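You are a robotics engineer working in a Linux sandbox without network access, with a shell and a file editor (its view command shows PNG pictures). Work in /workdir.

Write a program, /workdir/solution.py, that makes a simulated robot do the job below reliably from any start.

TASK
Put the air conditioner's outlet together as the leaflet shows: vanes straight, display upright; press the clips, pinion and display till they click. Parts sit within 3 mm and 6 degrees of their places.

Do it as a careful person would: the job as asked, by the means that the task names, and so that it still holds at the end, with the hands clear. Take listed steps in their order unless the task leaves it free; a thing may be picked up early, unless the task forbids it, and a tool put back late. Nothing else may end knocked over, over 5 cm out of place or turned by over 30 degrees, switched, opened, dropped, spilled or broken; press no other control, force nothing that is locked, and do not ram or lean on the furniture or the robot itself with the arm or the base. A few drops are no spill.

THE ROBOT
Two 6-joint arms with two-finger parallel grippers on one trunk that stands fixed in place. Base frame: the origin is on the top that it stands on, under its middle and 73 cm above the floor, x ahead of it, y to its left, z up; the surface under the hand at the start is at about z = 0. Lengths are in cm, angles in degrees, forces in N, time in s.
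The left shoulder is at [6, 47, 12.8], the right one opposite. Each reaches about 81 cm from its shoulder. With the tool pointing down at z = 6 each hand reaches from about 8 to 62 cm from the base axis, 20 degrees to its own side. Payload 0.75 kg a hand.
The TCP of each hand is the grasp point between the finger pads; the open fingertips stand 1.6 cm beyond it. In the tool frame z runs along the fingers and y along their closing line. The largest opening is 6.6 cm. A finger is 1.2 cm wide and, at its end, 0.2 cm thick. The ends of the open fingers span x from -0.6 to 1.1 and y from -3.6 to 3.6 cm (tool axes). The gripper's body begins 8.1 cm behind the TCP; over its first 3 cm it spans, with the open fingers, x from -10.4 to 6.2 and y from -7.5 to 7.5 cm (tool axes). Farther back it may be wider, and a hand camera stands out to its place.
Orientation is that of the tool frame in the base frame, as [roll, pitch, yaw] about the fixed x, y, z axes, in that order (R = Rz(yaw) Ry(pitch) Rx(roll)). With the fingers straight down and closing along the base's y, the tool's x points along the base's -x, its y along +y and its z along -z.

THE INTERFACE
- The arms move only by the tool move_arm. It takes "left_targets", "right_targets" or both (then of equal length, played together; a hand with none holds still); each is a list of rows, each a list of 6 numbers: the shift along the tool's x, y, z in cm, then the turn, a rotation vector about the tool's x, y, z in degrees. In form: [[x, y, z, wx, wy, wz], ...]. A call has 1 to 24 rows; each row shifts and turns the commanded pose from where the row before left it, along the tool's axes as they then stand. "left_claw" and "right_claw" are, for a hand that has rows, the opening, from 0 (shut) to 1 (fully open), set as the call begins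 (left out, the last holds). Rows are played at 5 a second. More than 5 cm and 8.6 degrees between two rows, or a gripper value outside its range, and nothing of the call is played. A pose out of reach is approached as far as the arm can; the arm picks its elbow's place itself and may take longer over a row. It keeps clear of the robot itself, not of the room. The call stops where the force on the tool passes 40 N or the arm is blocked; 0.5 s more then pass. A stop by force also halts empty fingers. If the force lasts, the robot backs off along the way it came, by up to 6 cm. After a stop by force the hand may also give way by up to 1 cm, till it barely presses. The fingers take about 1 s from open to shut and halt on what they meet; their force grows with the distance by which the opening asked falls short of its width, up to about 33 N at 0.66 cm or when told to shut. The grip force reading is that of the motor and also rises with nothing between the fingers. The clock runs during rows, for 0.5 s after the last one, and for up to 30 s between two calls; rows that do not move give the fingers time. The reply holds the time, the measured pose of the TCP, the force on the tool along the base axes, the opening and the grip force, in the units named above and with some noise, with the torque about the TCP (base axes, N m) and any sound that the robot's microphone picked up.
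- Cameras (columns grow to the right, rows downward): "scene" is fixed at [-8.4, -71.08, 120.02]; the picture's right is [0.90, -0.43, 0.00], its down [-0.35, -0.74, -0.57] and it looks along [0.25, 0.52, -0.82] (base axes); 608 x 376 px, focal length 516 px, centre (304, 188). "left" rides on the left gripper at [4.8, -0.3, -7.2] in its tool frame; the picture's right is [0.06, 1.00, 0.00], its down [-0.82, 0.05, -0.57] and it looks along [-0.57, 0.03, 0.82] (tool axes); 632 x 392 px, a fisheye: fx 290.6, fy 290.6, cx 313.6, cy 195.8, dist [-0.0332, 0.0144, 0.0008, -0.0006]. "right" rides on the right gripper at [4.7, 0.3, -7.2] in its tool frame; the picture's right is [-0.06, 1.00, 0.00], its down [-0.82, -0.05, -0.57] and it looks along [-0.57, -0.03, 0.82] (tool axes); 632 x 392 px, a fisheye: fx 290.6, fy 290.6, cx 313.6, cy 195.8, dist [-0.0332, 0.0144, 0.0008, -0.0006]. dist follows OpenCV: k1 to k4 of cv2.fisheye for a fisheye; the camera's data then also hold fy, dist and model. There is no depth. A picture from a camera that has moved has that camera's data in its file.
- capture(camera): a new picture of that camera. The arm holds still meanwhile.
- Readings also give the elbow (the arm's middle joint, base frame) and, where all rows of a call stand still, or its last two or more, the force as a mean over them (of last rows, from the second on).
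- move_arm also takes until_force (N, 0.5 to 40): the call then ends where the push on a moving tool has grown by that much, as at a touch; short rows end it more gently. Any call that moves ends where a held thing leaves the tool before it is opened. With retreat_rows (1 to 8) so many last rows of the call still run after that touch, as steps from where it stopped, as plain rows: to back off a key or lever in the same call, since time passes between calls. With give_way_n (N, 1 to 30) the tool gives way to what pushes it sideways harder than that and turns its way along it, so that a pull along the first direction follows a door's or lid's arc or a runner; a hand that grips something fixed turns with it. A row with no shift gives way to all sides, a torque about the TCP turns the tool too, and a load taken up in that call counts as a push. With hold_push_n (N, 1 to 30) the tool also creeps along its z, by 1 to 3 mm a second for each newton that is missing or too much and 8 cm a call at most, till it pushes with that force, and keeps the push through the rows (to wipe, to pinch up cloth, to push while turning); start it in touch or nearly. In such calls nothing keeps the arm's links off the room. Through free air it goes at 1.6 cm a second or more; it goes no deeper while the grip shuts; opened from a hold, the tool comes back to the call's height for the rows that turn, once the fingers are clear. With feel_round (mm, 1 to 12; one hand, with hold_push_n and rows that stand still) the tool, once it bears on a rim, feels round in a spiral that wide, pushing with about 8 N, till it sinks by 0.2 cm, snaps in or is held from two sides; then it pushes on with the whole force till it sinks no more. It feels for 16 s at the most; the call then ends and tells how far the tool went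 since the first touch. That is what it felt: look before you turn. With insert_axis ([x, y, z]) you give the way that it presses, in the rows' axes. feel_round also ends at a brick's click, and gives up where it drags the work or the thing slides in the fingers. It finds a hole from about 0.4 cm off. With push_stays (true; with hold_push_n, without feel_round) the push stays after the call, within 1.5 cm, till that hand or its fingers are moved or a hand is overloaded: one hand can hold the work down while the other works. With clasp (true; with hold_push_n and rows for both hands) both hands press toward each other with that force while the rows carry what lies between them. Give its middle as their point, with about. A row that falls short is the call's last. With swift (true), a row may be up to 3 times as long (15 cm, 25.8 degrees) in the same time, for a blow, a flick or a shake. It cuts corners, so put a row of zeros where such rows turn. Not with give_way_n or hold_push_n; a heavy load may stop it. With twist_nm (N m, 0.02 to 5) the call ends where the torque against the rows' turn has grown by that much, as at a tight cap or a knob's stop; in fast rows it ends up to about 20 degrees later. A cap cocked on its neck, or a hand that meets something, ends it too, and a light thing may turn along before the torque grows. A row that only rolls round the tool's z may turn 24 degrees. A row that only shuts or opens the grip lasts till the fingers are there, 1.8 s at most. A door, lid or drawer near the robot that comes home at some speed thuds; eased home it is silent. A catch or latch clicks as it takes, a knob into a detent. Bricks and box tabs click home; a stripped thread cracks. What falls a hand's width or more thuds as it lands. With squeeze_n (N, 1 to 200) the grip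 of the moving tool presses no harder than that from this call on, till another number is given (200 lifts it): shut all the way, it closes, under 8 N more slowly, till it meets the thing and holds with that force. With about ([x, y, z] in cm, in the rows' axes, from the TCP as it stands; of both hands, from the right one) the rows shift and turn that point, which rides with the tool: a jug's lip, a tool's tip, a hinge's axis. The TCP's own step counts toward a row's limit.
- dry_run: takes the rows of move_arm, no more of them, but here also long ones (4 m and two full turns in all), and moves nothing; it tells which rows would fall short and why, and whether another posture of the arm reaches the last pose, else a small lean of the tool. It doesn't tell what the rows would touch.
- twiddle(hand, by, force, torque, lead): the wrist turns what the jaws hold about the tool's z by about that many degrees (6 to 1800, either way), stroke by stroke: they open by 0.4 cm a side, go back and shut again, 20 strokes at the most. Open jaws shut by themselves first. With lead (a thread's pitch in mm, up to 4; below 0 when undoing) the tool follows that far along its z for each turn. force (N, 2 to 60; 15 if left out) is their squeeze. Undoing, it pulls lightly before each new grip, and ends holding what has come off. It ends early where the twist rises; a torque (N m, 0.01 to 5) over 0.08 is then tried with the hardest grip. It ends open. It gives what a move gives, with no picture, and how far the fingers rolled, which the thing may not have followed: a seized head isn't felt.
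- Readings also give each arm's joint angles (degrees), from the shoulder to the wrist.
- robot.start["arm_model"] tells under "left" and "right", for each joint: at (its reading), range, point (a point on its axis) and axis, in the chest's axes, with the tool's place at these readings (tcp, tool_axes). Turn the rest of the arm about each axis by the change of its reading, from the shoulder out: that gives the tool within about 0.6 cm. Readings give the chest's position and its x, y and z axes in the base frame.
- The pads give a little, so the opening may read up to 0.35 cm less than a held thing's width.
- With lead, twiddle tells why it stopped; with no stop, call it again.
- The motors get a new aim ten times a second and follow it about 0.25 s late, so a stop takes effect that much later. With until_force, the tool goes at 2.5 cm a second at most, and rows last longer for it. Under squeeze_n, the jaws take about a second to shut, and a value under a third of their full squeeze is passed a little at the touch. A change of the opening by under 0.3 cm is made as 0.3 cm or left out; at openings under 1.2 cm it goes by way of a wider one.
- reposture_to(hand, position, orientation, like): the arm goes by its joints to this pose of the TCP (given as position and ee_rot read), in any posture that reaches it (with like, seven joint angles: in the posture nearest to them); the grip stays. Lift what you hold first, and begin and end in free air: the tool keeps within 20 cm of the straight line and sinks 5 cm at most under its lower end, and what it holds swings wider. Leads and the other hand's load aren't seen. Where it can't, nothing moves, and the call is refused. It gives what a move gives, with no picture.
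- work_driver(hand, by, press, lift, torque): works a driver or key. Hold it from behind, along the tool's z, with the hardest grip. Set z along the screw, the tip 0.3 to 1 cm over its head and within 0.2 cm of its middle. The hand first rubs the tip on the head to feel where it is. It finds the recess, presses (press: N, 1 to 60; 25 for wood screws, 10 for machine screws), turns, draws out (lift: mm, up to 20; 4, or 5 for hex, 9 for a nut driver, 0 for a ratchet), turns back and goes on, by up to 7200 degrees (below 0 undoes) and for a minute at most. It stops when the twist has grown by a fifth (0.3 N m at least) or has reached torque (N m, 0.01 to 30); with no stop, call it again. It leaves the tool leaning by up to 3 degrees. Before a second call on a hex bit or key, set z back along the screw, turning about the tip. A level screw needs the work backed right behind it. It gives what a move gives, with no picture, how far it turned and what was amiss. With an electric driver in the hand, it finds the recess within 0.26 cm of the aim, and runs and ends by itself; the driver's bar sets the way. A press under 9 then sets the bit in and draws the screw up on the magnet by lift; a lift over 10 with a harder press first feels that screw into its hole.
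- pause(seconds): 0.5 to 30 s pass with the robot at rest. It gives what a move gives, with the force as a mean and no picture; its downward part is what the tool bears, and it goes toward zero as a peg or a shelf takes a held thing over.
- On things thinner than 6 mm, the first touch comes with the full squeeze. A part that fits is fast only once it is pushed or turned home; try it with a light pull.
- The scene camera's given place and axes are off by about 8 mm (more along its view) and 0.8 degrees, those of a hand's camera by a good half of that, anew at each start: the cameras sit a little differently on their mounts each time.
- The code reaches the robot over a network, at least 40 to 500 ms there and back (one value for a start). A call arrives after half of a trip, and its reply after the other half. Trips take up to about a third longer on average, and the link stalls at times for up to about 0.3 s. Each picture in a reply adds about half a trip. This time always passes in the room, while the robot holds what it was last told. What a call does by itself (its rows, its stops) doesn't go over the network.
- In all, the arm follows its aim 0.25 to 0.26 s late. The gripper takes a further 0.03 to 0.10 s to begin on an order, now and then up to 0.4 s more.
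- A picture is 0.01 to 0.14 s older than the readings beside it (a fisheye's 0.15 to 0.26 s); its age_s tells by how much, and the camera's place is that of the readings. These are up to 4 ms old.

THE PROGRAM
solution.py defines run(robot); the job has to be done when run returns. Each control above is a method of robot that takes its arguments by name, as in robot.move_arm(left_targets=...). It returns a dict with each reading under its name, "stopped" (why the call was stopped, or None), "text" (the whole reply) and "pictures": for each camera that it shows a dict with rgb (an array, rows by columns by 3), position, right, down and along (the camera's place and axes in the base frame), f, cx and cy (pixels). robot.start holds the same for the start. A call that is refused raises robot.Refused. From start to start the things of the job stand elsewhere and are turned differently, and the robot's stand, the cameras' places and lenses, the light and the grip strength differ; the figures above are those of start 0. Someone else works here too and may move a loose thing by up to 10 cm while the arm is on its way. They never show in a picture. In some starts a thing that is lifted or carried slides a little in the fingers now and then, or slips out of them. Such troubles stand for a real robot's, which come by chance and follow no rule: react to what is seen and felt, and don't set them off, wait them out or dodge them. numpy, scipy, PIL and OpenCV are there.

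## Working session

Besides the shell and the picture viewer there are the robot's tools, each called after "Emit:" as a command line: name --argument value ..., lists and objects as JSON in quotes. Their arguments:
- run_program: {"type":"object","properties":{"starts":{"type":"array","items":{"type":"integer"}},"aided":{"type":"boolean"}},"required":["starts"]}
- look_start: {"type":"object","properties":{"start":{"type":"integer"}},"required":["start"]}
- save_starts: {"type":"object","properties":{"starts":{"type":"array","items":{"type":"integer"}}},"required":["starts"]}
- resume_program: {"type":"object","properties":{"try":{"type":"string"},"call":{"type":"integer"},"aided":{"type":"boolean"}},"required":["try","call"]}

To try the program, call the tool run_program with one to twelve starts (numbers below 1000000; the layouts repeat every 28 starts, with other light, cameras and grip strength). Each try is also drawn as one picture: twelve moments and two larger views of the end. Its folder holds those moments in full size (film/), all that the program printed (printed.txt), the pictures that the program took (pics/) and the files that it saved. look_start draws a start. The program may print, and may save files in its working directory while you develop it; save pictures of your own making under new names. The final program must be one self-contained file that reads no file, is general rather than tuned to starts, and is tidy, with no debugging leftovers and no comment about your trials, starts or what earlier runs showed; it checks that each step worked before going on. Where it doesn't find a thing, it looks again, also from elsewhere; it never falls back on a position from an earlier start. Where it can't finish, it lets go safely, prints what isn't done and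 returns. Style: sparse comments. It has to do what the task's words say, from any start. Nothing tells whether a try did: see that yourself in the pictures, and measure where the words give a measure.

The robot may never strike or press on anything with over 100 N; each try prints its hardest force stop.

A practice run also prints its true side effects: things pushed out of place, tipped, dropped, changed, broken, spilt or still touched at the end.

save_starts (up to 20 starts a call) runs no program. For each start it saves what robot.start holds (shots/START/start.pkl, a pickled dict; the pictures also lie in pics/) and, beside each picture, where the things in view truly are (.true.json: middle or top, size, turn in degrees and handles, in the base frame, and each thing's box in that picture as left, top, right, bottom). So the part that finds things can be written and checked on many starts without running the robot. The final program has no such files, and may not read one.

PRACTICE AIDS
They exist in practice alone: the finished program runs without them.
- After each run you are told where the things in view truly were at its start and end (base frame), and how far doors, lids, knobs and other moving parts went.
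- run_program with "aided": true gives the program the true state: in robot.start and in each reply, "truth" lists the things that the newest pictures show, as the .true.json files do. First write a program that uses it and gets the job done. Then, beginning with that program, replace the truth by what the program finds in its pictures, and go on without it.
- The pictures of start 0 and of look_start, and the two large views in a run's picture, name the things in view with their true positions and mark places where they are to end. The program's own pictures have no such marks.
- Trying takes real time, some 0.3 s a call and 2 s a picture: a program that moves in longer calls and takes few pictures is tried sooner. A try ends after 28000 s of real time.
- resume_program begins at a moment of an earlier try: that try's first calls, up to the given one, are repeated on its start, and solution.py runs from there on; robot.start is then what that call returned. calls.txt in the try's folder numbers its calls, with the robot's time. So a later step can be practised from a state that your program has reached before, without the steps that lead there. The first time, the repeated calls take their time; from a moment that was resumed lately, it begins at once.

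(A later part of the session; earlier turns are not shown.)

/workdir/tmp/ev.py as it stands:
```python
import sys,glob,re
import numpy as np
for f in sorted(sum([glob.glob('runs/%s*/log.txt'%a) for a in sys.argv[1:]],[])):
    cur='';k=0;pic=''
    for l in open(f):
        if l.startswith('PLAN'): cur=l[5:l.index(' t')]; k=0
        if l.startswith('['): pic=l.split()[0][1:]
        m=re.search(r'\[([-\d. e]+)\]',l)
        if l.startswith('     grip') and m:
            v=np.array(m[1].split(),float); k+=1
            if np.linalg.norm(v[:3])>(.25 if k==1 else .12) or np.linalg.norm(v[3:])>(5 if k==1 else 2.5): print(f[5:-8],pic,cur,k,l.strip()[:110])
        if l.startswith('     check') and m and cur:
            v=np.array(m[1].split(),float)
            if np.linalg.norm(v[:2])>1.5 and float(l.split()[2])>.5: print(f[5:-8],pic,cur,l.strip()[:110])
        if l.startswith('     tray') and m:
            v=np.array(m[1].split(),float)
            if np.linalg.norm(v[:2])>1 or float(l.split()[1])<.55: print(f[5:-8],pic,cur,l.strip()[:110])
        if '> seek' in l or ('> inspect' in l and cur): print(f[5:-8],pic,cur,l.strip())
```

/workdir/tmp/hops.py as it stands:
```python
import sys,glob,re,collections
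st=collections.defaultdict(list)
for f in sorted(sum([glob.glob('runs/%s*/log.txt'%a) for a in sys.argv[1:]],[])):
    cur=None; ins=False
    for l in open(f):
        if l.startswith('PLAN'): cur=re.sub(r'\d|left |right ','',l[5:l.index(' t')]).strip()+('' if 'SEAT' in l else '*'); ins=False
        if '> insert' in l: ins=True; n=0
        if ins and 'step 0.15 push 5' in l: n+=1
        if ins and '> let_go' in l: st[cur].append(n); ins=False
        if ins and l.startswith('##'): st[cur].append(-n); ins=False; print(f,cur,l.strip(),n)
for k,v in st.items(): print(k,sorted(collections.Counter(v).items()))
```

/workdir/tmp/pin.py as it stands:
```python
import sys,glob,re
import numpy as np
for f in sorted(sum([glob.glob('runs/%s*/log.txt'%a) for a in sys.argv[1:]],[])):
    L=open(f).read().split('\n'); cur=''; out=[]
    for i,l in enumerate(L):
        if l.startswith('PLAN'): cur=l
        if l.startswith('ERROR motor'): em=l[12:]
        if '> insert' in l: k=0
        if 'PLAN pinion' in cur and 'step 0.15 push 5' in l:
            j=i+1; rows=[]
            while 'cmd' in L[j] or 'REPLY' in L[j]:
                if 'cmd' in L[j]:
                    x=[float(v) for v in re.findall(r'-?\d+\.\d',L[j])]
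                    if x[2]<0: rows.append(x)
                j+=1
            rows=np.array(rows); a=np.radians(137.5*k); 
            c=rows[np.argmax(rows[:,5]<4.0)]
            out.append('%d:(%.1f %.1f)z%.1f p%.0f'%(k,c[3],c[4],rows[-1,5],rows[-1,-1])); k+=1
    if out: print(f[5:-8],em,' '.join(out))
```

Emit:
run_program --starts '[62,64,68,70,71,73,74,75,76,88]'

```text
start 62: the program ran to its end; ended at 2501 s after 1476 calls; force stops 0; side effects: none; picture: runs/028_start62/film.png
truly, at the start (base frame, cm): air vane middle [29.6, 39.9, 3.5], turned -112.0 degrees; air vane middle [28.0, 36.0, 3.5], turned -112.0 degrees; air vane middle [26.5, 32.1, 3.5], turned -112.0 degrees; air vane middle [24.9, 28.2, 3.5], turned -112.0 degrees; air vane middle [37.8, 36.6, 3.5], turned -112.0 degrees; air vane middle [36.2, 32.7, 3.5], turned -112.0 degrees; air vane middle [34.6, 28.8, 3.5], turned -112.0 degrees; air vane middle [33.0, 24.9, 3.5], turned -112.0 degrees; link bar middle [10.0, -28.2, 1.2], turned -21.0 degrees; link bar middle [34.8, -45.0, 1.2], turned -11.0 degrees; louvre flap middle [37.8, 1.8, 1.6], turned -100.0 degrees; swing motor middle [29.0, -29.2, 1.5], turned -161.0 degrees; bearing clip middle [54.1, -24.8, 0.6], turned 63.0 degrees; bearing clip middle [35.5, -30.8, 0.6], turned -20.0 degrees; drive pinion middle [41.3, -27.6, 0.9], turned -109.0 degrees; display module middle [36.0, -20.8, 1.1], turned -120.0 degrees
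truly, at the end (base frame, cm): air vane middle [24.8, 0.5, 3.5], turned -90.0 degrees; air vane middle [24.8, -6.5, 3.5], turned -90.0 degrees; air vane middle [24.8, 5.0, 3.5], turned -90.0 degrees; air vane middle [24.8, 15.5, 3.5], turned -91.0 degrees; air vane middle [24.8, -3.0, 3.5], turned -90.0 degrees; air vane middle [24.8, -10.0, 3.5], turned -90.0 degrees; air vane middle [24.8, 8.5, 3.5], turned -90.0 degrees; air vane middle [24.8, 12.0, 3.5], turned -91.0 degrees; link bar middle [26.5, 10.3, 5.2], turned 90.0 degrees; link bar middle [26.6, -4.8, 5.2], turned 90.0 degrees; louvre flap middle [17.6, 2.7, 3.2], turned -90.0 degrees; swing motor middle [24.4, -15.3, 2.3], turned -89.0 degrees; bearing clip middle [19.0, -12.3, 3.6], turned 90.0 degrees; bearing clip middle [19.0, 17.8, 3.6], turned -90.0 degrees; drive pinion middle [24.8, -15.3, 3.7], turned -73.0 degrees; display module middle [24.0, 20.8, 2.0], turned -90.0 degrees
the right arm would meet the robot
the right arm has no free way
The outlet is put together.
MB 278 cpu 183 calls 1303 pics 167 clock 2500

start 64: the program ran to its end; ended at 2166 s after 1621 calls; force stops 0; side effects: none; picture: runs/028_start64/film.png
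truly, at the start (base frame, cm): air vane middle [19.6, 39.2, 3.5], turned -113.0 degrees; air vane middle [17.9, 35.3, 3.5], turned -113.0 degrees; air vane middle [16.3, 31.4, 3.5], turned -113.0 degrees; air vane middle [14.7, 27.6, 3.5], turned -113.0 degrees; air vane middle [27.7, 35.7, 3.5], turned -113.0 degrees; air vane middle [26.0, 31.9, 3.5], turned -113.0 degrees; air vane middle [24.4, 28.0, 3.5], turned -113.0 degrees; air vane middle [22.8, 24.1, 3.5], turned -113.0 degrees; link bar middle [40.4, -23.3, 1.2], turned 14.0 degrees; link bar middle [30.5, -32.1, 1.9], turned -42.0 degrees; louvre flap middle [43.0, 2.2, 1.6], turned -83.0 degrees; swing motor middle [55.8, -33.7, 1.5], turned 71.0 degrees; bearing clip middle [14.9, -35.6, 0.6], turned -15.0 degrees; bearing clip middle [11.1, -3.2, 0.6], turned -169.0 degrees; drive pinion middle [9.0, -17.6, 0.9], turned 129.0 degrees; display module middle [23.3, -45.1, 1.1], turned 166.0 degrees
truly, at the end (base frame, cm): air vane middle [29.8, -4.5, 3.5], turned -90.0 degrees; air vane middle [29.8, -8.0, 3.5], turned -89.0 degrees; air vane middle [29.8, -15.0, 3.5], turned -88.0 degrees; air vane middle [29.8, 3.5, 3.5], turned -90.0 degrees; air vane middle [29.8, -11.5, 3.5], turned -89.0 degrees; air vane middle [29.8, 0.0, 3.5], turned -89.0 degrees; air vane middle [29.8, 7.0, 3.5], turned -90.0 degrees; air vane middle [29.8, 10.5, 3.5], turned -90.0 degrees; link bar middle [31.7, -9.7, 5.2], turned 90.0 degrees; link bar middle [31.7, 5.3, 5.2], turned 90.0 degrees; louvre flap middle [22.6, -2.2, 3.2], turned -90.0 degrees; swing motor middle [29.4, -20.3, 2.3], turned -90.0 degrees; bearing clip middle [24.0, -17.4, 3.6], turned 90.0 degrees; bearing clip middle [24.0, 12.8,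 3.6], turned 90.0 degrees; drive pinion middle [29.8, -20.3, 3.7], turned 80.0 degrees; display module middle [29.0, 15.8, 1.9], turned -90.0 degrees
the left arm has no free way
the right arm would meet the robot
The outlet is put together.
MB 276 cpu 177 calls 1450 pics 171 clock 2166

start 68: the program ran to its end; ended at 2312 s after 1638 calls; force stops 0; side effects: none; picture: runs/028_start68/film.png
truly, at the start (base frame, cm): air vane middle [32.5, 41.8, 3.5], turned -114.0 degrees; air vane middle [30.7, 38.0, 3.5], turned -114.0 degrees; air vane middle [29.0, 34.1, 3.5], turned -114.0 degrees; air vane middle [27.3, 30.3, 3.5], turned -114.0 degrees; air vane middle [40.5, 38.1, 3.5], turned -114.0 degrees; air vane middle [38.8, 34.3, 3.5], turned -114.0 degrees; air vane middle [37.0, 30.5, 3.5], turned -114.0 degrees; air vane middle [35.3, 26.7, 3.5], turned -114.0 degrees; link bar middle [6.0, -32.2, 1.2], turned -5.0 degrees; link bar middle [51.3, -41.5, 1.2], turned 99.0 degrees; louvre flap middle [42.1, 0.6, 1.6], turned -87.0 degrees; swing motor middle [9.3, -5.0, 1.5], turned -151.0 degrees; bearing clip middle [52.6, -17.2, 0.6], turned 50.0 degrees; bearing clip middle [31.2, -26.5, 0.6], turned 86.0 degrees; drive pinion middle [56.7, -24.3, 0.9], turned 131.0 degrees; display module middle [32.5, -44.4, 1.1], turned -40.0 degrees
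truly, at the end (base frame, cm): air vane middle [29.8, -4.5, 3.5], turned -90.0 degrees; air vane middle [29.8, -11.5, 3.5], turned -90.0 degrees; air vane middle [29.8, 0.0, 3.5], turned -90.0 degrees; air vane middle [29.8, 7.0, 3.5], turned -90.0 degrees; air vane middle [29.8, -8.0, 3.5], turned -90.0 degrees; air vane middle [29.8, -15.0, 3.5], turned -90.0 degrees; air vane middle [29.8, 3.5, 3.5], turned -90.0 degrees; air vane middle [29.8, 10.5, 3.5], turned -90.0 degrees; link bar middle [31.6, 5.3, 5.2], turned -90.0 degrees; link bar middle [31.6, -9.8, 5.2], turned -90.0 degrees; louvre flap middle [22.6, -2.3, 3.2], turned -90.0 degrees; swing motor middle [29.4, -20.3, 2.3], turned -88.0 degrees; bearing clip middle [24.0, -17.4, 3.6], turned 90.0 degrees; bearing clip middle [24.0, 12.8, 3.6], turned -90.0 degrees; drive pinion middle [29.8, -20.3, 3.7], turned 155.0 degrees; display module middle [29.0, 15.8, 1.9], turned -90.0 degrees
The outlet is put together.
MB 279 cpu 171 calls 1459 pics 175 clock 2312

start 70: the program ran to its end; ended at 2502 s after 1577 calls; force stops 0; side effects: none; picture: runs/028_start70/film.png
truly, at the start (base frame, cm): air vane middle [31.8, 37.6, 3.5], turned -85.0 degrees; air vane middle [32.2, 33.4, 3.5], turned -85.0 degrees; air vane middle [32.5, 29.3, 3.5], turned -85.0 degrees; air vane middle [32.9, 25.1, 3.5], turned -85.0 degrees; air vane middle [40.6, 38.4, 3.5], turned -85.0 degrees; air vane middle [40.9, 34.2, 3.5], turned -85.0 degrees; air vane middle [41.3, 30.0, 3.5], turned -85.0 degrees; air vane middle [41.7, 25.9, 3.5], turned -85.0 degrees; link bar middle [52.9, -34.3, 1.2], turned -99.0 degrees; link bar middle [27.5, 2.3, 2.0], turned -90.0 degrees; louvre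 flap middle [39.8, 0.4, 1.6], turned -88.0 degrees; swing motor middle [41.7, -23.6, 1.5], turned -29.0 degrees; bearing clip middle [23.8, -46.1, 0.6], turned -148.0 degrees; bearing clip middle [36.9, -35.7, 0.6], turned 51.0 degrees; drive pinion middle [11.3, -24.2, 0.9], turned -40.0 degrees; display module middle [17.2, -14.7, 1.1], turned 167.0 degrees
truly, at the end (base frame, cm): air vane middle [29.8, -8.0, 3.5], turned -91.0 degrees; air vane middle [29.8, -15.0, 3.5], turned -91.0 degrees; air vane middle [29.8, 7.0, 3.5], turned -91.0 degrees; air vane middle [29.8, 10.4, 3.5], turned -91.0 degrees; air vane middle [29.8, -4.5, 3.5], turned -91.0 degrees; air vane middle [29.8, -11.5, 3.5], turned -91.0 degrees; air vane middle [29.8, -0.1, 3.5], turned -91.0 degrees; air vane middle [29.8, 3.4, 3.5], turned -92.0 degrees; link bar middle [31.7, -9.9, 5.2], turned -90.0 degrees; link bar middle [31.6, 5.2, 5.2], turned -90.0 degrees; louvre flap middle [22.6, -2.3, 3.2], turned -90.0 degrees; swing motor middle [29.4, -20.3, 2.3], turned -90.0 degrees; bearing clip middle [24.0, -17.4, 3.6], turned 90.0 degrees; bearing clip middle [24.0, 12.8, 3.6], turned -90.0 degrees; drive pinion middle [29.8, -20.3, 3.7], turned -65.0 degrees; display module middle [29.0, 15.8, 1.9], turned -90.0 degrees
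The outlet is put together.
MB 278 cpu 156 calls 1406 pics 170 clock 2502

start 71: the program ran to its end; ended at 2143 s after 1621 calls; force stops 0; side effects: none; picture: runs/028_start71/film.png
truly, at the start (base frame, cm): air vane middle [28.2, 34.6, 3.5], turned -69.0 degrees; air vane middle [29.7, 30.7, 3.5], turned -69.0 degrees; air vane middle [31.2, 26.8, 3.5], turned -69.0 degrees; air vane middle [32.7, 22.8, 3.5], turned -69.0 degrees; air vane middle [36.4, 37.7, 3.5], turned -69.0 degrees; air vane middle [37.9, 33.8, 3.5], turned -69.0 degrees; air vane middle [39.4, 29.9, 3.5], turned -69.0 degrees; air vane middle [40.9, 26.0, 3.5], turned -69.0 degrees; link bar middle [27.7, -43.5, 2.4], turned 70.0 degrees; link bar middle [24.9, -23.7, 1.2], turned 173.0 degrees; louvre flap middle [40.7, -5.0, 1.6], turned -89.0 degrees; swing motor middle [52.2, -32.0, 1.5], turned 89.0 degrees; bearing clip middle [17.1, -31.1, 0.6], turned -40.0 degrees; bearing clip middle [35.3, -44.8, 0.6], turned -130.0 degrees; drive pinion middle [37.4, -31.9, 0.9], turned 60.0 degrees; display module middle [42.7, -31.1, 1.1], turned -3.0 degrees
truly, at the end (base frame, cm): air vane middle [29.8, -11.5, 3.5], turned -91.0 degrees; air vane middle [29.8, 0.0, 3.5], turned -90.0 degrees; air vane middle [29.8, 7.0, 3.5], turned -89.0 degrees; air vane middle [29.8, 10.5, 3.5], turned -90.0 degrees; air vane middle [29.8, -4.5, 3.5], turned -91.0 degrees; air vane middle [29.8, -8.0, 3.5], turned -91.0 degrees; air vane middle [29.8, -15.0, 3.5], turned -90.0 degrees; air vane middle [29.8, 3.5, 3.5], turned -89.0 degrees; link bar middle [31.6, 5.3, 5.2], turned -90.0 degrees; link bar middle [31.7, -9.9, 5.2], turned -90.0 degrees; louvre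 flap middle [22.6, -2.3, 3.2], turned -90.0 degrees; swing motor middle [29.4, -20.3, 2.3], turned -89.0 degrees; bearing clip middle [24.0, 12.8, 3.6], turned 90.0 degrees; bearing clip middle [24.0, -17.4, 3.6], turned 90.0 degrees; drive pinion middle [29.8, -20.3, 3.7], turned 104.0 degrees; display module middle [29.0, 15.8, 1.9], turned -90.0 degrees
the right arm has no free way
The outlet is put together.
MB 280 cpu 168 calls 1442 pics 175 clock 2143

start 73: the program ran to its end; ended at 2923 s after 1682 calls; force stops 0; side effects: none; picture: runs/028_start73/film.png
truly, at the start (base frame, cm): air vane middle [14.8, 34.4, 3.5], turned -61.0 degrees; air vane middle [16.8, 30.7, 3.5], turned -61.0 degrees; air vane middle [18.9, 27.1, 3.5], turned -61.0 degrees; air vane middle [20.9, 23.4, 3.5], turned -61.0 degrees; air vane middle [22.5, 38.7, 3.5], turned -61.0 degrees; air vane middle [24.5, 35.0, 3.5], turned -61.0 degrees; air vane middle [26.6, 31.4, 3.5], turned -61.0 degrees; air vane middle [28.6, 27.7, 3.5], turned -61.0 degrees; link bar middle [34.5, -49.0, 1.2], turned 177.0 degrees; link bar middle [24.2, -25.1, 1.2], turned 14.0 degrees; louvre flap middle [42.3, 5.1, 1.6], turned -104.0 degrees; swing motor middle [44.0, -40.9, 1.5], turned -137.0 degrees; bearing clip middle [8.7, -13.2, 0.6], turned 133.0 degrees; bearing clip middle [40.0, -14.7, 0.6], turned 45.0 degrees; drive pinion middle [43.0, -26.4, 0.9], turned -178.0 degrees; display module middle [48.9, -19.7, 1.1], turned -170.0 degrees
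truly, at the end (base frame, cm): air vane middle [29.8, -8.0, 3.5], turned -90.0 degrees; air vane middle [29.8, -15.0, 3.5], turned -89.0 degrees; air vane middle [29.8, 3.5, 3.5], turned -90.0 degrees; air vane middle [29.8, 10.5, 3.5], turned -89.0 degrees; air vane middle [29.8, -4.5, 3.5], turned -90.0 degrees; air vane middle [29.8, -11.5, 3.5], turned -88.0 degrees; air vane middle [29.8, 0.0, 3.5], turned -90.0 degrees; air vane middle [29.8, 7.0, 3.5], turned -90.0 degrees; link bar middle [31.7, -9.8, 5.2], turned -90.0 degrees; link bar middle [31.7, 5.3, 5.2], turned 90.0 degrees; louvre flap middle [22.7, -2.2, 3.2], turned -90.0 degrees; swing motor middle [29.4, -20.3, 2.3], turned -90.0 degrees; bearing clip middle [24.0, 12.8, 3.6], turned -90.0 degrees; bearing clip middle [24.0, -17.4, 3.6], turned 90.0 degrees; drive pinion middle [29.8, -20.3, 3.7], turned -144.0 degrees; display module middle [29.0, 15.8, 1.9], turned -90.0 degrees
the fingers could not get round the vane
The outlet is put together.
MB 279 cpu 172 calls 1489 pics 180 clock 2923

start 74: the program ran to its end; ended at 2013 s after 1576 calls; force stops 0; side effects: none; picture: runs/028_start74/film.png
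truly, at the start (base frame, cm): air vane middle [30.8, 36.0, 3.5], turned -84.0 degrees; air vane middle [31.2, 31.8, 3.5], turned -84.0 degrees; air vane middle [31.6, 27.7, 3.5], turned -84.0 degrees; air vane middle [32.0, 23.5, 3.5], turned -84.0 degrees; air vane middle [39.5, 36.9, 3.5], turned -84.0 degrees; air vane middle [39.9, 32.7, 3.5], turned -84.0 degrees; air vane middle [40.4, 28.5, 3.5], turned -84.0 degrees; air vane middle [40.8, 24.4, 3.5], turned -84.0 degrees; link bar middle [18.9, -30.2, 1.2], turned 39.0 degrees; link bar middle [37.0, -27.6, 1.2], turned 103.0 degrees; louvre flap middle [44.7, 2.6, 1.6], turned -90.0 degrees; swing motor middle [7.8, -9.2, 1.5], turned -135.0 degrees; bearing clip middle [11.1, 1.1, 0.6], turned 85.0 degrees; bearing clip middle [34.0, -30.7, 0.6], turned 10.0 degrees; drive pinion middle [9.7, -27.3, 0.9], turned 162.0 degrees; display module middle [48.2, -42.1, 1.1], turned -94.0 degrees
truly, at the end (base frame, cm): air vane middle [29.8, -8.0, 3.5], turned -90.0 degrees; air vane middle [29.8, -15.0, 3.5], turned -90.0 degrees; air vane middle [29.8, 7.0, 3.5], turned -90.0 degrees; air vane middle [29.8, 10.5, 3.5], turned -91.0 degrees; air vane middle [29.8, -4.5, 3.5], turned -90.0 degrees; air vane middle [29.8, -11.5, 3.5], turned -89.0 degrees; air vane middle [29.8, 0.0, 3.5], turned -90.0 degrees; air vane middle [29.8, 3.5, 3.5], turned -89.0 degrees; link bar middle [31.7, -9.8, 5.2], turned 90.0 degrees; link bar middle [31.6, 5.3, 5.2], turned 90.0 degrees; louvre flap middle [22.6, -2.3, 3.2], turned -90.0 degrees; swing motor middle [29.4, -20.3, 2.3], turned -88.0 degrees; bearing clip middle [24.0, 12.8, 3.6], turned -90.0 degrees; bearing clip middle [24.0, -17.4, 3.6], turned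 90.0 degrees; drive pinion middle [29.8, -20.3, 3.7], turned 153.0 degrees; display module middle [29.0, 15.8, 1.9], turned -90.0 degrees
The outlet is put together.
MB 277 cpu 145 calls 1404 pics 168 clock 2013

start 75: the program ran to its end; ended at 2203 s after 1569 calls; force stops 0; side effects: none; picture: runs/028_start75/film.png
truly, at the start (base frame, cm): air vane middle [31.5, 41.0, 3.5], turned -103.0 degrees; air vane middle [30.6, 36.9, 3.5], turned -103.0 degrees; air vane middle [29.6, 32.8, 3.5], turned -103.0 degrees; air vane middle [28.6, 28.7, 3.5], turned -103.0 degrees; air vane middle [40.1, 38.9, 3.5], turned -103.0 degrees; air vane middle [39.1, 34.9, 3.5], turned -103.0 degrees; air vane middle [38.2, 30.8, 3.5], turned -103.0 degrees; air vane middle [37.2, 26.7, 3.5], turned -103.0 degrees; link bar middle [37.8, -46.1, 1.2], turned -43.0 degrees; link bar middle [14.5, -8.1, 1.2], turned -76.0 degrees; louvre flap middle [44.2, 0.3, 1.6], turned -93.0 degrees; swing motor middle [23.9, -25.9, 1.5], turned -95.0 degrees; bearing clip middle [44.0, -21.1, 0.6], turned 30.0 degrees; bearing clip middle [36.6, -35.3, 0.6], turned 83.0 degrees; drive pinion middle [36.3, -23.5, 0.9], turned -54.0 degrees; display module middle [58.3, -28.2, 1.1], turned -41.0 degrees
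truly, at the end (base frame, cm): air vane middle [29.8, -4.5, 3.5], turned -90.0 degrees; air vane middle [29.8, -11.5, 3.5], turned -90.0 degrees; air vane middle [29.8, 0.0, 3.5], turned -90.0 degrees; air vane middle [29.8, 10.5, 3.5], turned -91.0 degrees; air vane middle [29.8, -8.0, 3.5], turned -90.0 degrees; air vane middle [29.8, -15.0, 3.5], turned -90.0 degrees; air vane middle [29.8, 3.5, 3.5], turned -91.0 degrees; air vane middle [29.8, 7.0, 3.5], turned -91.0 degrees; link bar middle [31.7, -9.7, 5.2], turned 90.0 degrees; link bar middle [31.7, 5.2, 5.2], turned -90.0 degrees; louvre flap middle [22.6, -2.1, 3.2], turned -90.0 degrees; swing motor middle [29.4, -20.4, 2.3], turned -90.0 degrees; bearing clip middle [24.0, 12.8, 3.6], turned -90.0 degrees; bearing clip middle [24.0, -17.4, 3.6], turned 90.0 degrees; drive pinion middle [29.8, -20.4, 3.7], turned -5.0 degrees; display module middle [29.0, 15.8, 1.9], turned -90.0 degrees
The outlet is put together.
MB 277 cpu 149 calls 1394 pics 168 clock 2203

start 76: the program ran to its end; ended at 2511 s after 1607 calls; force stops 0; side effects: none; picture: runs/028_start76/film.png
truly, at the start (base frame, cm): air vane middle [28.2, 42.4, 3.5], turned -82.0 degrees; air vane middle [28.8, 38.3, 3.5], turned -82.0 degrees; air vane middle [29.4, 34.1, 3.5], turned -82.0 degrees; air vane middle [30.0, 30.0, 3.5], turned -82.0 degrees; air vane middle [36.9, 43.7, 3.5], turned -82.0 degrees; air vane middle [37.5, 39.5, 3.5], turned -82.0 degrees; air vane middle [38.1, 35.4, 3.5], turned -82.0 degrees; air vane middle [38.7, 31.2, 3.5], turned -82.0 degrees; link bar middle [6.8, -19.0, 1.2], turned -24.0 degrees; link bar middle [14.8, -30.0, 1.9], turned 31.0 degrees; louvre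 flap middle [42.1, 6.1, 1.6], turned -83.0 degrees; swing motor middle [44.0, -20.9, 1.5], turned -10.0 degrees; bearing clip middle [27.2, -36.0, 0.6], turned -125.0 degrees; bearing clip middle [42.8, -44.3, 0.6], turned 61.0 degrees; drive pinion middle [49.8, -30.4, 0.9], turned -67.0 degrees; display module middle [36.5, -30.6, 1.1], turned 98.0 degrees
truly, at the end (base frame, cm): air vane middle [29.8, -3.0, 3.5], turned -91.0 degrees; air vane middle [29.8, -10.0, 3.5], turned -92.0 degrees; air vane middle [29.8, 8.5, 3.5], turned -90.0 degrees; air vane middle [29.8, 15.5, 3.5], turned -90.0 degrees; air vane middle [29.8, 0.5, 3.5], turned -91.0 degrees; air vane middle [29.8, -6.5, 3.5], turned -91.0 degrees; air vane middle [29.8, 5.0, 3.5], turned -91.0 degrees; air vane middle [29.8, 12.0, 3.5], turned -90.0 degrees; link bar middle [31.7, -4.7, 5.2], turned -90.0 degrees; link bar middle [31.7, 10.2, 5.2], turned 90.0 degrees; louvre flap middle [22.6, 2.7, 3.2], turned -90.0 degrees; swing motor middle [29.4, -15.3, 2.3], turned -89.0 degrees; bearing clip middle [24.0, 17.8, 3.6], turned -90.0 degrees; bearing clip middle [24.0, -12.4, 3.6], turned 90.0 degrees; drive pinion middle [29.8, -15.3, 3.7], turned -28.0 degrees; display module middle [29.0, 20.8, 1.9], turned -90.0 degrees
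the right arm would meet the robot
the fingers could not get round the clip
the fingers could not get round the clip
the fingers could not get round the clip
The outlet is put together.
MB 277 cpu 203 calls 1431 pics 171 clock 2511

start 88: the program ran to its end; ended at 2355 s after 1543 calls; force stops 0; side effects: none; picture: runs/028_start88/film.png
truly, at the start (base frame, cm): air vane middle [20.3, 41.4, 3.5], turned -71.0 degrees; air vane middle [21.6, 37.4, 3.5], turned -71.0 degrees; air vane middle [22.9, 33.5, 3.5], turned -71.0 degrees; air vane middle [24.3, 29.5, 3.5], turned -71.0 degrees; air vane middle [28.6, 44.2, 3.5], turned -71.0 degrees; air vane middle [29.9, 40.3, 3.5], turned -71.0 degrees; air vane middle [31.3, 36.3, 3.5], turned -71.0 degrees; air vane middle [32.6, 32.3, 3.5], turned -71.0 degrees; link bar middle [9.1, -17.1, 1.2], turned 41.0 degrees; link bar middle [24.9, -42.1, 1.2], turned 68.0 degrees; louvre flap middle [35.1, 6.7, 1.6], turned -84.0 degrees; swing motor middle [49.0, -28.5, 1.5], turned -159.0 degrees; bearing clip middle [21.9, -23.1, 0.6], turned -165.0 degrees; bearing clip middle [35.3, -15.1, 0.6], turned -32.0 degrees; drive pinion middle [13.3, 12.3, 0.9], turned 81.0 degrees; display module middle [30.5, -26.6, 1.1], turned -105.0 degrees
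truly, at the end (base frame, cm): air vane middle [24.8, -3.0, 3.5], turned -90.0 degrees; air vane middle [24.8, -9.9, 3.5], turned -89.0 degrees; air vane middle [24.8, 12.0, 3.5], turned -90.0 degrees; air vane middle [24.8, 15.5, 3.5], turned -90.0 degrees; air vane middle [24.8, 0.5, 3.5], turned -90.0 degrees; air vane middle [24.8, -6.4, 3.5], turned -89.0 degrees; air vane middle [24.8, 5.0, 3.5], turned -92.0 degrees; air vane middle [24.8, 8.5, 3.5], turned -92.0 degrees; link bar middle [26.5, 10.3, 5.2], turned 90.0 degrees; link bar middle [26.6, -4.7, 5.2], turned 90.0 degrees; louvre flap middle [17.6, 2.6, 3.2], turned -90.0 degrees; swing motor middle [24.4, -15.3, 2.3], turned -89.0 degrees; bearing clip middle [19.0, -12.3, 3.6], turned 90.0 degrees; bearing clip middle [19.0, 17.8, 3.6], turned 90.0 degrees; drive pinion middle [24.8, -15.3, 3.7], turned -60.0 degrees; display module middle [24.0, 20.8, 1.9], turned -90.0 degrees
the left arm would meet the robot
the left arm would meet the robot
the fingers could not get round the clip
The outlet is put together.
MB 277 cpu 161 calls 1365 pics 168 clock 2355
```

```bash
cd /workdir && cp -r src src_v5 && python3 tmp/hops.py 028 && python3 tmp/pin.py 028 && grep -c feel_round runs/028*/log.txt | tr '\n' ' ' && python3 tmp/ev.py 028 | grep -v "flap > inspect" | cut -c1-140 | head -50
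```

```text
vane [(1, 79), (2, 1)]
vane* [(1, 18), (2, 1)]
link bar [(1, 21)]
flap [(1, 11)]
clip [(1, 20)]
motor [(1, 9), (2, 1)]
pinion [(1, 10)]
display [(1, 9), (2, 1)]
028_start62 [-0.04 -0.02 -0.07 -0.33  0.22 -0.23] 0:(-0.3 -0.3)z-0.6 p-3
028_start64 [ 0.04  0.05 -0.01  0.21 -0.42  0.16] 0:(0.3 -0.1)z0.2 p0
028_start68 [-0.06  0.07 -0.04  0.22  0.41  1.08] 0:(0.8 -0.1)z-0.0 p0
028_start70 [ 0.04  0.04 -0.05  0.1   0.25  0.03] 0:(0.3 -0.2)z-1.3 p-0
028_start71 [ 0.01 -0.03 -0.01 -0.13 -0.15 -0.9 ] 0:(0.5 0.0)z0.3 p0
028_start73 [-0.12  0.02 -0.02 -0.09  0.46  0.93] 0:(-1.1 0.0)z-1.3 p-1
028_start74 [ 0.1  -0.02 -0.16 -0.13 -0.05 -2.4 ] 0:(-0.6 -0.7)z-0.7 p-3
028_start75 [ 0.1   0.01 -0.17 -0.16 -0.31  0.45] 0:(0.6 0.3)z0.2 p-0
028_start76 [ 0.01  0.02 -0.04  0.06  0.43 -0.3 ] 0:(-0.8 -0.6)z-1.1 p-2
028_start88 [ 0.04  0.05 -0.12 -0.2   0.13  0.48] 0:(-0.3 -0.1)z-1.8 p-1
runs/028_start62/log.txt:0 runs/028_start64/log.txt:0 runs/028_start68/log.txt:0 runs/028_start70/log.txt:0 runs/028_start71/log.txt:0 runs/028_start73/log.txt:0 runs/028_start74/log.txt:0 runs/028_start75/log.txt:0 runs/028_start76/log.txt:0 runs/028_start88/log.txt:0 028_start62 84 vane 8 > inspect
028_start62 118 right link bar > inspect
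028_start62 164 display 3 grip 0.79 of 0.59 0.79 [-0.07 -0.01 -0.16  0.47 -4.5   0.26] w 3.08
028_start64 97 vane 6 3 grip 0.74 of 0.54 0.71 [0.06 0.   0.15 0.   1.58 0.05] w 0.16
028_start64 122 right link bar > inspect
028_start64 167 display 2 grip 0.89 of 0.15 0.89 [-0.    0.    0.48 -0.27 -0.71  0.14] w 3.12
028_start68 123 right link bar > inspect
028_start70 122 right link bar > inspect
028_start70 133 left clip > inspect
028_start70 166 display 2 grip 0.98 of 0.09 0.99 [-0.01  0.    0.74  0.11  0.51  0.04] w 3.11
028_start71 131 right link bar > inspect
028_start71 141 left clip 2 grip 0.69 of 0.69 [-0.03 -0.03 -0.01 -1.2   2.54 -0.08] w 2.59
028_start73 102 vane 6 tray 0.52 [ 0. -0.  0.  0.  0.  0.]
028_start73 102 vane 6 > inspect
028_start73 108 vane 6 > inspect
028_start73 127 right link bar > inspect
028_start74 124 right link bar > inspect
028_start74 152 motor 3 grip 0.53 of 0.39 0.52 [-0.29  0.01  0.33 -0.03 -8.07  0.17] w 2.65
028_start75 121 right link bar > inspect
028_start76 121 right link bar > inspect
028_start76 138 left clip 2 grip 0.78 of 0.63 0.72 [-0.04 -0.01  0.04 -1.13  2.99 -0.16] w 2.59
028_start88 119 right link bar > inspect
028_start88 142 right clip 2 grip 0.92 of 0.65 0.92 [-0.06 -0.   -0.05  0.03 -6.09  0.19] w 2.59
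```

```bash
cd /workdir && for s in 76 88 73; do echo == $s; grep -v "fingers 6\|> rise" runs/028_start$s/log.txt | grep -B14 "could not get round" | grep -v "steer\|cmd.*cmd" | awk '/cmd/{c[++n]=$0; next} {if(n){print c[n-2]; print c[n-1]; print c[n]}; n=0; print}' | cut -c1-130;  grep "PLAN\|##" runs/028_start$s/log.txt | grep -B1 -A1 "could not get" | cut -c1-135; done
```

```text
== 76

        cmd   0.1   1.6  -3.0 | off  -0.2  -2.2  13.0   -1.0  -1.2   2.0 | F  10.0  -4.2   0.7 b 3.0 push -3.2
        cmd   0.2   1.5  -3.0 | off  -0.3  -2.2  12.9   -1.1  -1.2   2.0 | F   6.5  -5.1   2.7 b 3.1 push -3.1
   REPLY right None ["right hand out of reach, approached as far as the arm can: row 1 (row 1: the arm would meet the robot's body
        cmd   0.2   1.5  -3.0 | off  -0.4  -2.1  12.9   -1.1  -1.2   2.1 | F   7.0  -4.8   2.3 b 2.6 push -3.6
        cmd   0.3   1.5  -3.0 | off  -0.4  -2.1  12.8   -1.1  -1.2   2.1 | F   6.8  -3.9   3.0 b 3.4 push -2.9
        cmd   0.3   1.5  -3.0 | off  -0.5  -2.1  12.8   -1.1  -1.2   2.1 | F   6.9  -3.8   2.8 b 3.0 push -3.2
   REPLY right None ["right hand out of reach, approached as far as the arm can: row 1 (row 1: the arm would meet the robot's body


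        cmd   0.4   1.4  -3.0 | off  -0.5  -2.1  12.8   -1.1  -1.2   2.1 | F   6.8  -5.7   2.2 b 2.9 push -3.3
   REPLY right None ["right hand out of reach, approached as far as the arm can: row 1 (row 1: the arm would meet the robot's body


        cmd   0.4   1.5  -3.0 | off  -0.6  -2.1  12.7   -1.1  -1.2   2.1 | F   5.4  -5.9   3.6 b 3.4 push -2.8
   REPLY right None ["right hand out of reach, approached as far as the arm can: row 1 (row 1: the arm would meet the robot's body
        cmd   0.4   1.5  -3.0 | off  -0.6  -2.0  12.8   -1.1  -1.3   2.3 | F   7.0  -5.0   2.9 b 3.4 push -2.8
        cmd   0.4   1.4  -3.0 | off  -0.6  -2.0  12.8   -1.1  -1.3   2.3 | F   7.3  -4.7   2.1 b 2.9 push -3.3
        cmd   0.4   1.4  -3.0 | off  -0.5  -2.0  12.8   -1.1  -1.3   2.3 | F   6.7  -5.4   2.4 b 3.0 push -3.2
## the fingers could not get round the clip
--
   REPLY right None ["right hand out of reach, approached as far as the arm can: row 1 (row 1: the arm would meet the robot's body


        cmd  -1.2   0.3  -3.0 | off   1.8  -0.4  18.4   -0.5  -1.2   1.2 | F   9.6  -2.1   7.4 b 5.2 push -1.8
   REPLY right None ["right hand out of reach, approached as far as the arm can: row 1 (row 1: the arm would meet the robot's body
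        cmd  -1.2   0.3  -3.0 | off   1.7  -0.3  18.3   -0.5  -1.2   1.2 | F   8.8  -2.3   7.5 b 5.2 push -1.8
        cmd  -1.2   0.2  -3.0 | off   1.7  -0.3  18.3   -0.5  -1.2   1.2 | F   8.8  -1.9   7.6 b 5.5 push -1.5
        cmd  -1.2   0.2  -3.0 | off   1.7  -0.3  18.3   -0.5  -1.2   1.2 | F   8.7  -2.5   7.6 b 5.7 push -1.3
   REPLY right None ["right hand out of reach, approached as far as the arm can: row 1 (row 1: the arm would meet the robot's body

        cmd  -1.2   0.2  -3.0 | off   1.7  -0.3  18.3   -0.5  -1.2   1.3 | F   8.6  -2.2   8.4 b 6.4 push -0.6
        cmd  -1.2   0.2  -3.0 | off   1.7  -0.3  18.3   -0.5  -1.2   1.3 | F   8.4  -1.7   6.6 b 4.4 push -2.6
   REPLY right None ["right hand out of reach, approached as far as the arm can: row 1 (row 1: the arm would meet the robot's body
        cmd  -1.2   0.2  -3.0 | off   1.7  -0.3  18.3   -0.5  -1.2   1.3 | F   7.8  -2.1   6.5 b 4.3 push -2.7
        cmd  -1.2   0.2  -3.0 | off   1.6  -0.3  18.2   -0.5  -1.2   1.3 | F   8.7  -2.1   6.8 b 4.9 push -2.1
        cmd  -1.1   0.2  -3.0 | off   1.6  -0.3  18.1   -0.5  -1.2   1.3 | F   8.8  -1.7   7.1 b 5.3 push -1.7
## the fingers could not get round the clip
--


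        cmd  -0.9   0.2  -3.0 | off   1.3  -0.2  17.4   -0.5  -0.9   1.4 | F   8.9  -1.2   5.4 b 3.9 push -3.9
   REPLY right None ["right hand out of reach, approached as far as the arm can: row 1 (row 1: the arm would meet the robot's body

        cmd  -0.9   0.1  -3.0 | off   1.4  -0.2  17.5   -0.5  -0.9   1.4 | F   8.5  -2.4   5.8 b 4.5 push -3.2
        cmd  -0.9   0.2  -3.0 | off   1.4  -0.2  17.5   -0.5  -0.9   1.4 | F   9.3  -1.2   5.6 b 4.6 push -3.2
   REPLY right None ["right hand out of reach, approached as far as the arm can: row 1 (row 1: the arm would meet the robot's body
        cmd  -0.9   0.2  -3.0 | off   1.4  -0.2  17.5   -0.5  -0.9   1.4 | F  10.1  -1.2   5.9 b 5.3 push -2.5
        cmd  -0.9   0.2  -3.0 | off   1.3  -0.2  17.4   -0.5  -0.9   1.4 | F   9.4  -1.5   5.8 b 5.4 push -2.4
        cmd  -0.9   0.1  -3.0 | off   1.2  -0.2  17.4   -0.5  -0.9   1.4 | F   9.2  -1.5   5.5 b 4.7 push -3.0
   REPLY right None ["right hand out of reach, approached as far as the arm can: row 1 (row 1: the arm would meet the robot's body


        cmd  -0.9   0.1  -3.0 | off   1.2  -0.2  17.4   -0.5  -0.9   1.4 | F   8.8  -1.7   5.6 b 4.6 push -3.1
   REPLY right None ["right hand out of reach, approached as far as the arm can: row 1 (row 1: the arm would meet the robot's body


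        cmd  -0.9   0.1  -3.0 | off   1.2  -0.2  17.3   -0.5  -0.9   1.4 | F   8.7  -0.6   5.6 b 4.5 push -3.2
   REPLY right None ["right hand out of reach, approached as far as the arm can: row 1 (row 1: the arm would meet the robot's body


        cmd  -0.8   0.1  -3.0 | off   1.1  -0.2  17.3   -0.5  -0.9   1.5 | F   9.0  -1.3   5.1 b 4.4 push -3.3
## the fingers could not get round the clip
PLAN left clip t1588 c921 right from [ 27.9 -35.8   0.5] lean (-30, 0) w 2.70 -> [14.4 23.8  0. ] lean (50, 0) slop 10 up 0 
## the fingers could not get round the clip
PLAN left clip t1651 c955 right from [ 27.8 -35.8   0.4] lean (-30, 0) w 2.70 -> [14.4 23.8  0. ] lean (50, 0) slop 10 up 0 
## the fingers could not get round the clip
PLAN left clip t1710 c990 right from [ 27.8 -35.8   0.4] lean (-30, 0) w 2.70 -> [14.4 23.8  0. ] lean (50, 0) slop 10 up 0 
## the fingers could not get round the clip
PLAN left clip t1767 c1024 right from [ 27.8 -35.8   0.3] lean (0, 0) w 2.70 -> [13.  10.   0.7] lean (5, 0) slop 5 up 90 
== 88
        cmd   0.0   0.0   4.9 | off   2.3  -0.0   3.4   -0.5  -0.4  -0.1 | F  -2.9   0.2  11.4 b 10.2 push 5.6
        cmd   0.0   0.0   3.0 | off   2.2  -0.1   3.4   -0.4  -0.4  -0.1 | F  -2.6  -0.0   6.8 b 6.4 push 1.7
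        cmd   0.0   0.0   1.5 | off   2.1  -0.1   3.5   -0.4  -0.3  -0.1 | F -14.3  -0.0   3.0 b 0.6 push -4.0
## the fingers could not get round the clip
PLAN left clip t1694 c989 left from [37.7  5.4  0.5] lean (1, 0) w 2.70 -> [19.2 17.8  2.8] lean (0, 0) slop 0 up 0 SEAT
## the fingers could not get round the clip
PLAN left clip t1734 c1011 left from [37.5  5.   0.4] lean (-1, 0) w 2.70 -> [19.2 17.8  2.8] lean (0, 0) slop 0 up 0 SEAT
== 73
[101 l c707 H 0.88 d[-0.26  0.03  0.05]]
     tray 0.87 [-0.07  0.02 -0.04 -0.11  0.02  0.31]
     check VANE 0.43 sup 0.80 shown 1.00 [ 0.01 -0.    0.01 -0.15 -0.05  0.19] [14.01 34.66  3.54]
     fingers 1.24 -> 1.29 f 0 moved [-0.2  0.2 -0.3]
        cmd  -0.2  -0.1  -3.0 | off   2.5   0.3  19.9   -0.6  -0.3   0.1 | F  -1.1   0.2  14.8 b 13.0 push 8.6
        cmd   0.0   0.0   4.3 | off   0.3   0.3  19.7   -0.1  -0.2   0.3 | F   1.4  -0.5   3.2 b 6.2 push 1.8
        cmd   0.0   0.0   1.5 | off  -1.1   0.3  20.2    0.3   0.0  -0.1 | F   3.6  -2.6  -3.3 b 0.5 push -3.8
## the fingers could not get round the vane
PLAN vane 6 t1378 c702 left from [14.1 34.7  3.6] lean (-20, 0) w 0.24 -> [28.  -7.9  0.8] lean (-20, 0) slop 0 up 0 SEAT
## the fingers could not get round the vane
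PLAN vane 6 t1420 c718 left from [14.  34.7  3.5] lean (-20, 0) w 0.24 -> [28.  -7.9  0.8] lean (-20, 0) slop 0 up 0 SEAT
```

```bash
cd /workdir && export OMP_NUM_THREADS=1 && grep -m1 "robot's body" runs/028_start76/log.txt | cut -c1-420; grep -v "fingers 6\|> rise" runs/028_start88/log.txt | awk '/PLAN left clip t1694/{p=1} p' | head -36 | cut -c1-120 | grep -v "steer"; grep -v "fingers 6\|> rise" runs/028_start73/log.txt | awk '/PLAN vane 6 t1378/{p=1} p' | head -40 | cut -c1-120 | grep -v "cmd   0.0   0.0"| head -30
```

```text
   REPLY right None ["right hand out of reach, approached as far as the arm can: row 1 (row 1: the arm would meet the robot's body; short by 0.3 cm and 1.0 degrees)"]
PLAN left clip t1694 c989 left from [37.7  5.4  0.5] lean (1, 0) w 2.70 -> [19.2 17.8  2.8] lean (0, 0) slop 0 up 0 SEAT
[135 l c994 H 0.76 d[ 0.48  0.24 -0.58]]
     check CLIP 0.85 sup 0.89 shown 1.00 [-0.13 -0.35 -0.12  0.15 -0.09 -0.06] [37.53  5.02  0.42]
     fingers 4.50 -> 4.47 f 0 moved [-0.   0.5 -1.6]
        cmd   0.1  -1.0  -3.5 | off   0.4  -0.7   3.4   -0.0  -0.0   0.2 | F -11.4   0.2   1.4 b -1.1 push -5.7
        cmd  -0.3   0.5  -3.5 | off   1.7  -0.7   1.0   -0.2  -0.2  -0.2 | F  -5.6  -0.1   2.9 b 2.3 push -2.3
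        cmd  -1.2   0.5  -1.5 | off   1.7  -0.7   0.7   -0.2  -0.1  -0.2 | F  -0.2  -0.2   3.3 b 2.9 push -1.8
        cmd  -1.2   0.5  -1.2 | off   0.3  -0.5  -1.1    0.0   0.0  -0.0 | F   6.1   0.0   3.2 b 3.8 push -0.8
        cmd  -0.2   0.4  -3.0 | off   0.2  -0.2  11.4   -0.1  -0.0   0.0 | F   4.3  -0.3   4.0 b 4.3 push -0.3
        cmd  -0.2   0.2  -3.0 | off   0.6   0.1   9.6   -0.2  -0.1   0.0 | F   2.6  -0.2   4.3 b 4.3 push -0.3
        cmd  -0.4  -0.0  -3.0 | off  -3.1   0.2   3.2    0.5   0.4   0.1 | F  -5.2  -0.3   2.6 b 1.8 push -2.8
        cmd   2.2  -0.2  -3.0 | off  -1.6  -0.1   3.0    0.3   0.2   0.0 | F -12.0  -0.1   7.0 b 3.6 push -1.0
        cmd   1.1   0.0  -3.0 | off  -0.1   0.1   3.1    0.0  -0.0   0.0 | F -16.7   0.5   8.7 b 4.3 push -0.3
        cmd   0.1  -0.1  -3.0 | off   0.8   0.2   3.2   -0.1  -0.2   0.0 | F -17.3   0.1  12.5 b 7.8 push 3.2
        cmd  -0.6  -0.1  -3.0 | off   2.4   0.1   3.3   -0.4  -0.4  -0.1 | F  -4.2   0.0  17.3 b 14.8 push 10.2
        cmd   0.0   0.0   4.9 | off   2.3  -0.0   3.4   -0.5  -0.4  -0.1 | F  -2.9   0.2  11.4 b 10.2 push 5.6
        cmd   0.0   0.0   3.0 | off   2.2  -0.1   3.4   -0.4  -0.4  -0.1 | F  -2.6  -0.0   6.8 b 6.4 push 1.7
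        cmd   0.0   0.0   1.5 | off   2.1  -0.1   3.5   -0.4  -0.3  -0.1 | F -14.3  -0.0   3.0 b 0.6 push -4.0
## the fingers could not get round the clip
PLAN left clip t1734 c1011 left from [37.5  5.   0.4] lean (-1, 0) w 2.70 -> [19.2 17.8  2.8] lean (0, 0) slop 0 up 0 SE
[136 l c1016]
     check CLIP 0.74 sup 0.87 shown 1.00 [ 0.14  0.21 -0.03 -0.21  0.17  0.7 ] [37.67  5.23  0.39]
     fingers 4.50 -> 4.47 f 0 moved [-0.   0.7 -0.2]
        cmd   0.1   0.4  -3.5 | off   0.7  -0.2   3.2   -0.3  -0.2   0.0 | F  21.1   0.4  -2.4 b 0.8 push -3.8
        cmd  -0.5   0.1  -3.5 | off   0.7  -0.2   2.4   -0.5  -0.2   0.2 | F   8.6  -0.1  -2.6 b -0.6 push -5.2
        cmd  -0.5   0.1  -2.9 | off   0.7   0.1   2.6   -0.4  -0.3   0.1 | F   2.9   0.1  -1.1 b -0.4 push -5.1
        cmd  -0.5  -0.1  -3.1 | off   0.5   0.1   2.6   -0.3  -0.2   0.1 | F  -1.9   0.0  -0.7 b -0.7 push -5.3
        cmd  -0.4  -0.1  -3.1 | off   0.9   0.1   2.1   -0.5  -0.3   0.1 | F   7.2  -0.4   3.0 b 3.7 push -0.9
        cmd  -0.6  -0.1  -2.6 | off  -1.0   0.5   0.2    0.1  -0.0   0.1 | F -12.6  -0.5   0.9 b -1.4 push -6.0
        cmd   0.7  -0.3  -3.0 | off  -0.4   0.5   9.7    0.1  -0.1  -0.4 | F  -9.8  -0.0   2.3 b 0.0 push -4.6
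        cmd   0.3  -0.4  -3.0 | off   0.8   0.7   8.0   -0.1  -0.2  -0.1 | F  -6.3  -0.3   2.9 b 1.2 push -3.4
        cmd  -0.6  -0.5  -3.0 | off   1.2   0.5   5.9   -0.2  -0.2   0.1 | F   0.3  -0.5   4.3 b 3.8 push -0.8
PLAN vane 6 t1378 c702 left from [14.1 34.7  3.6] lean (-20, 0) w 0.24 -> [28.  -7.9  0.8] lean (-20, 0) slop 0 up 0 SEA
[101 l c707 H 0.88 d[-0.26  0.03  0.05]]
     tray 0.87 [-0.07  0.02 -0.04 -0.11  0.02  0.31]
     check VANE 0.43 sup 0.80 shown 1.00 [ 0.01 -0.    0.01 -0.15 -0.05  0.19] [14.01 34.66  3.54]
     fingers 1.24 -> 1.29 f 0 moved [-0.2  0.2 -0.3]
      steer step 0.35 push None from [ 1.5 -0.3  6.4 -0.5  0.  -0. ]
        cmd  -1.0   0.2  -3.5 | off   0.2  -0.6   3.7   -0.4  -0.0   0.1 | F   0.8  -0.7   5.3 b 3.3 push -1.2
        cmd  -0.1   0.5  -3.5 | off  -1.0   0.3   0.8    0.1  -0.1   0.2 | F   1.0  -0.5   5.2 b 3.6 push -0.9
        cmd   0.7  -0.2  -1.3 | off  -0.4   0.1  -1.0    0.1  -0.1   0.1 | F   1.1  -0.4   5.6 b 3.9 push -0.5
      steer step 0.3 push 4 from [-0.4  0.1 26.3  0.1 -0.1  0.1]
        cmd   0.3  -0.1  -3.0 | off   0.4   0.4  23.9   -0.2   0.1  -0.4 | F   1.1  -2.4   4.4 b 3.3 push -1.0
        cmd  -0.3  -0.3  -3.0 | off   0.2   0.1  20.9   -0.1   0.1   0.0 | F   0.5  -0.8   4.9 b 3.3 push -1.0
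        cmd  -0.2  -0.1  -3.0 | off   2.5   0.3  19.9   -0.6  -0.3   0.1 | F  -1.1   0.2  14.8 b 13.0 push 8.6
## the fingers could not get round the vane
PLAN vane 6 t1420 c718 left from [14.  34.7  3.5] lean (-20, 0) w 0.24 -> [28.  -7.9  0.8] lean (-20, 0) slop 0 up 0 SEA
[102 l c722 H 0.88 d[-0.17 -0.02  0.05]]
     tray 0.52 [ 0. -0.  0.  0.  0.  0.]
     check VANE 0.11 sup 0.19 shown 1.00 [-0.33  0.94  0.02  0.6   0.37  3.53] [13.74 35.62  3.55]
     check VANE 0.06 sup 0.17 shown 0.56 [ 0.02  0.06  0.    0.01 -0.05  0.59] [10.92 35.15  2.74]
   > inspect
[103 l c726]
     tray 0.83 [-0.69  0.7   0.03  0.25 -0.07 -3.65]
     check VANE 0.63 sup 0.74 shown 1.00 [-0.02  0.02  0.    0.26 -0.07  1.27] [13.48 35.74  3.58]
PLAN vane 6 t1443 c726 left from [13.5 35.7  3.6] lean (-20, 0) w 0.24 -> [28.  -7.9  0.8] lean (-20, 0) slop 0 up 0 SEA
[104 l c730 H 0.87 d[ 0.08  0.4  -0.26]]
     tray 0.90 [-0.06  0.02 -0.01 -0.3  -0.11  0.13]
     check VANE 0.47 sup 0.83 shown 1.00 [0.   0.   0.01 0.03 0.01 0.03] [13.41 35.77  3.54]
     fingers 1.04 -> 1.04 f 0 moved [ 0.3  0.3 -0.9]
      steer step 0.35 push None from [ 0.4 -0.3  6.6 -0.3 -0.3  0. ]
        cmd  -0.3   0.3  -3.5 | off  -1.0   0.1   4.6   -0.0  -0.3   0.1 | F   1.6   0.0   5.0 b 3.1 push -1.2
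```

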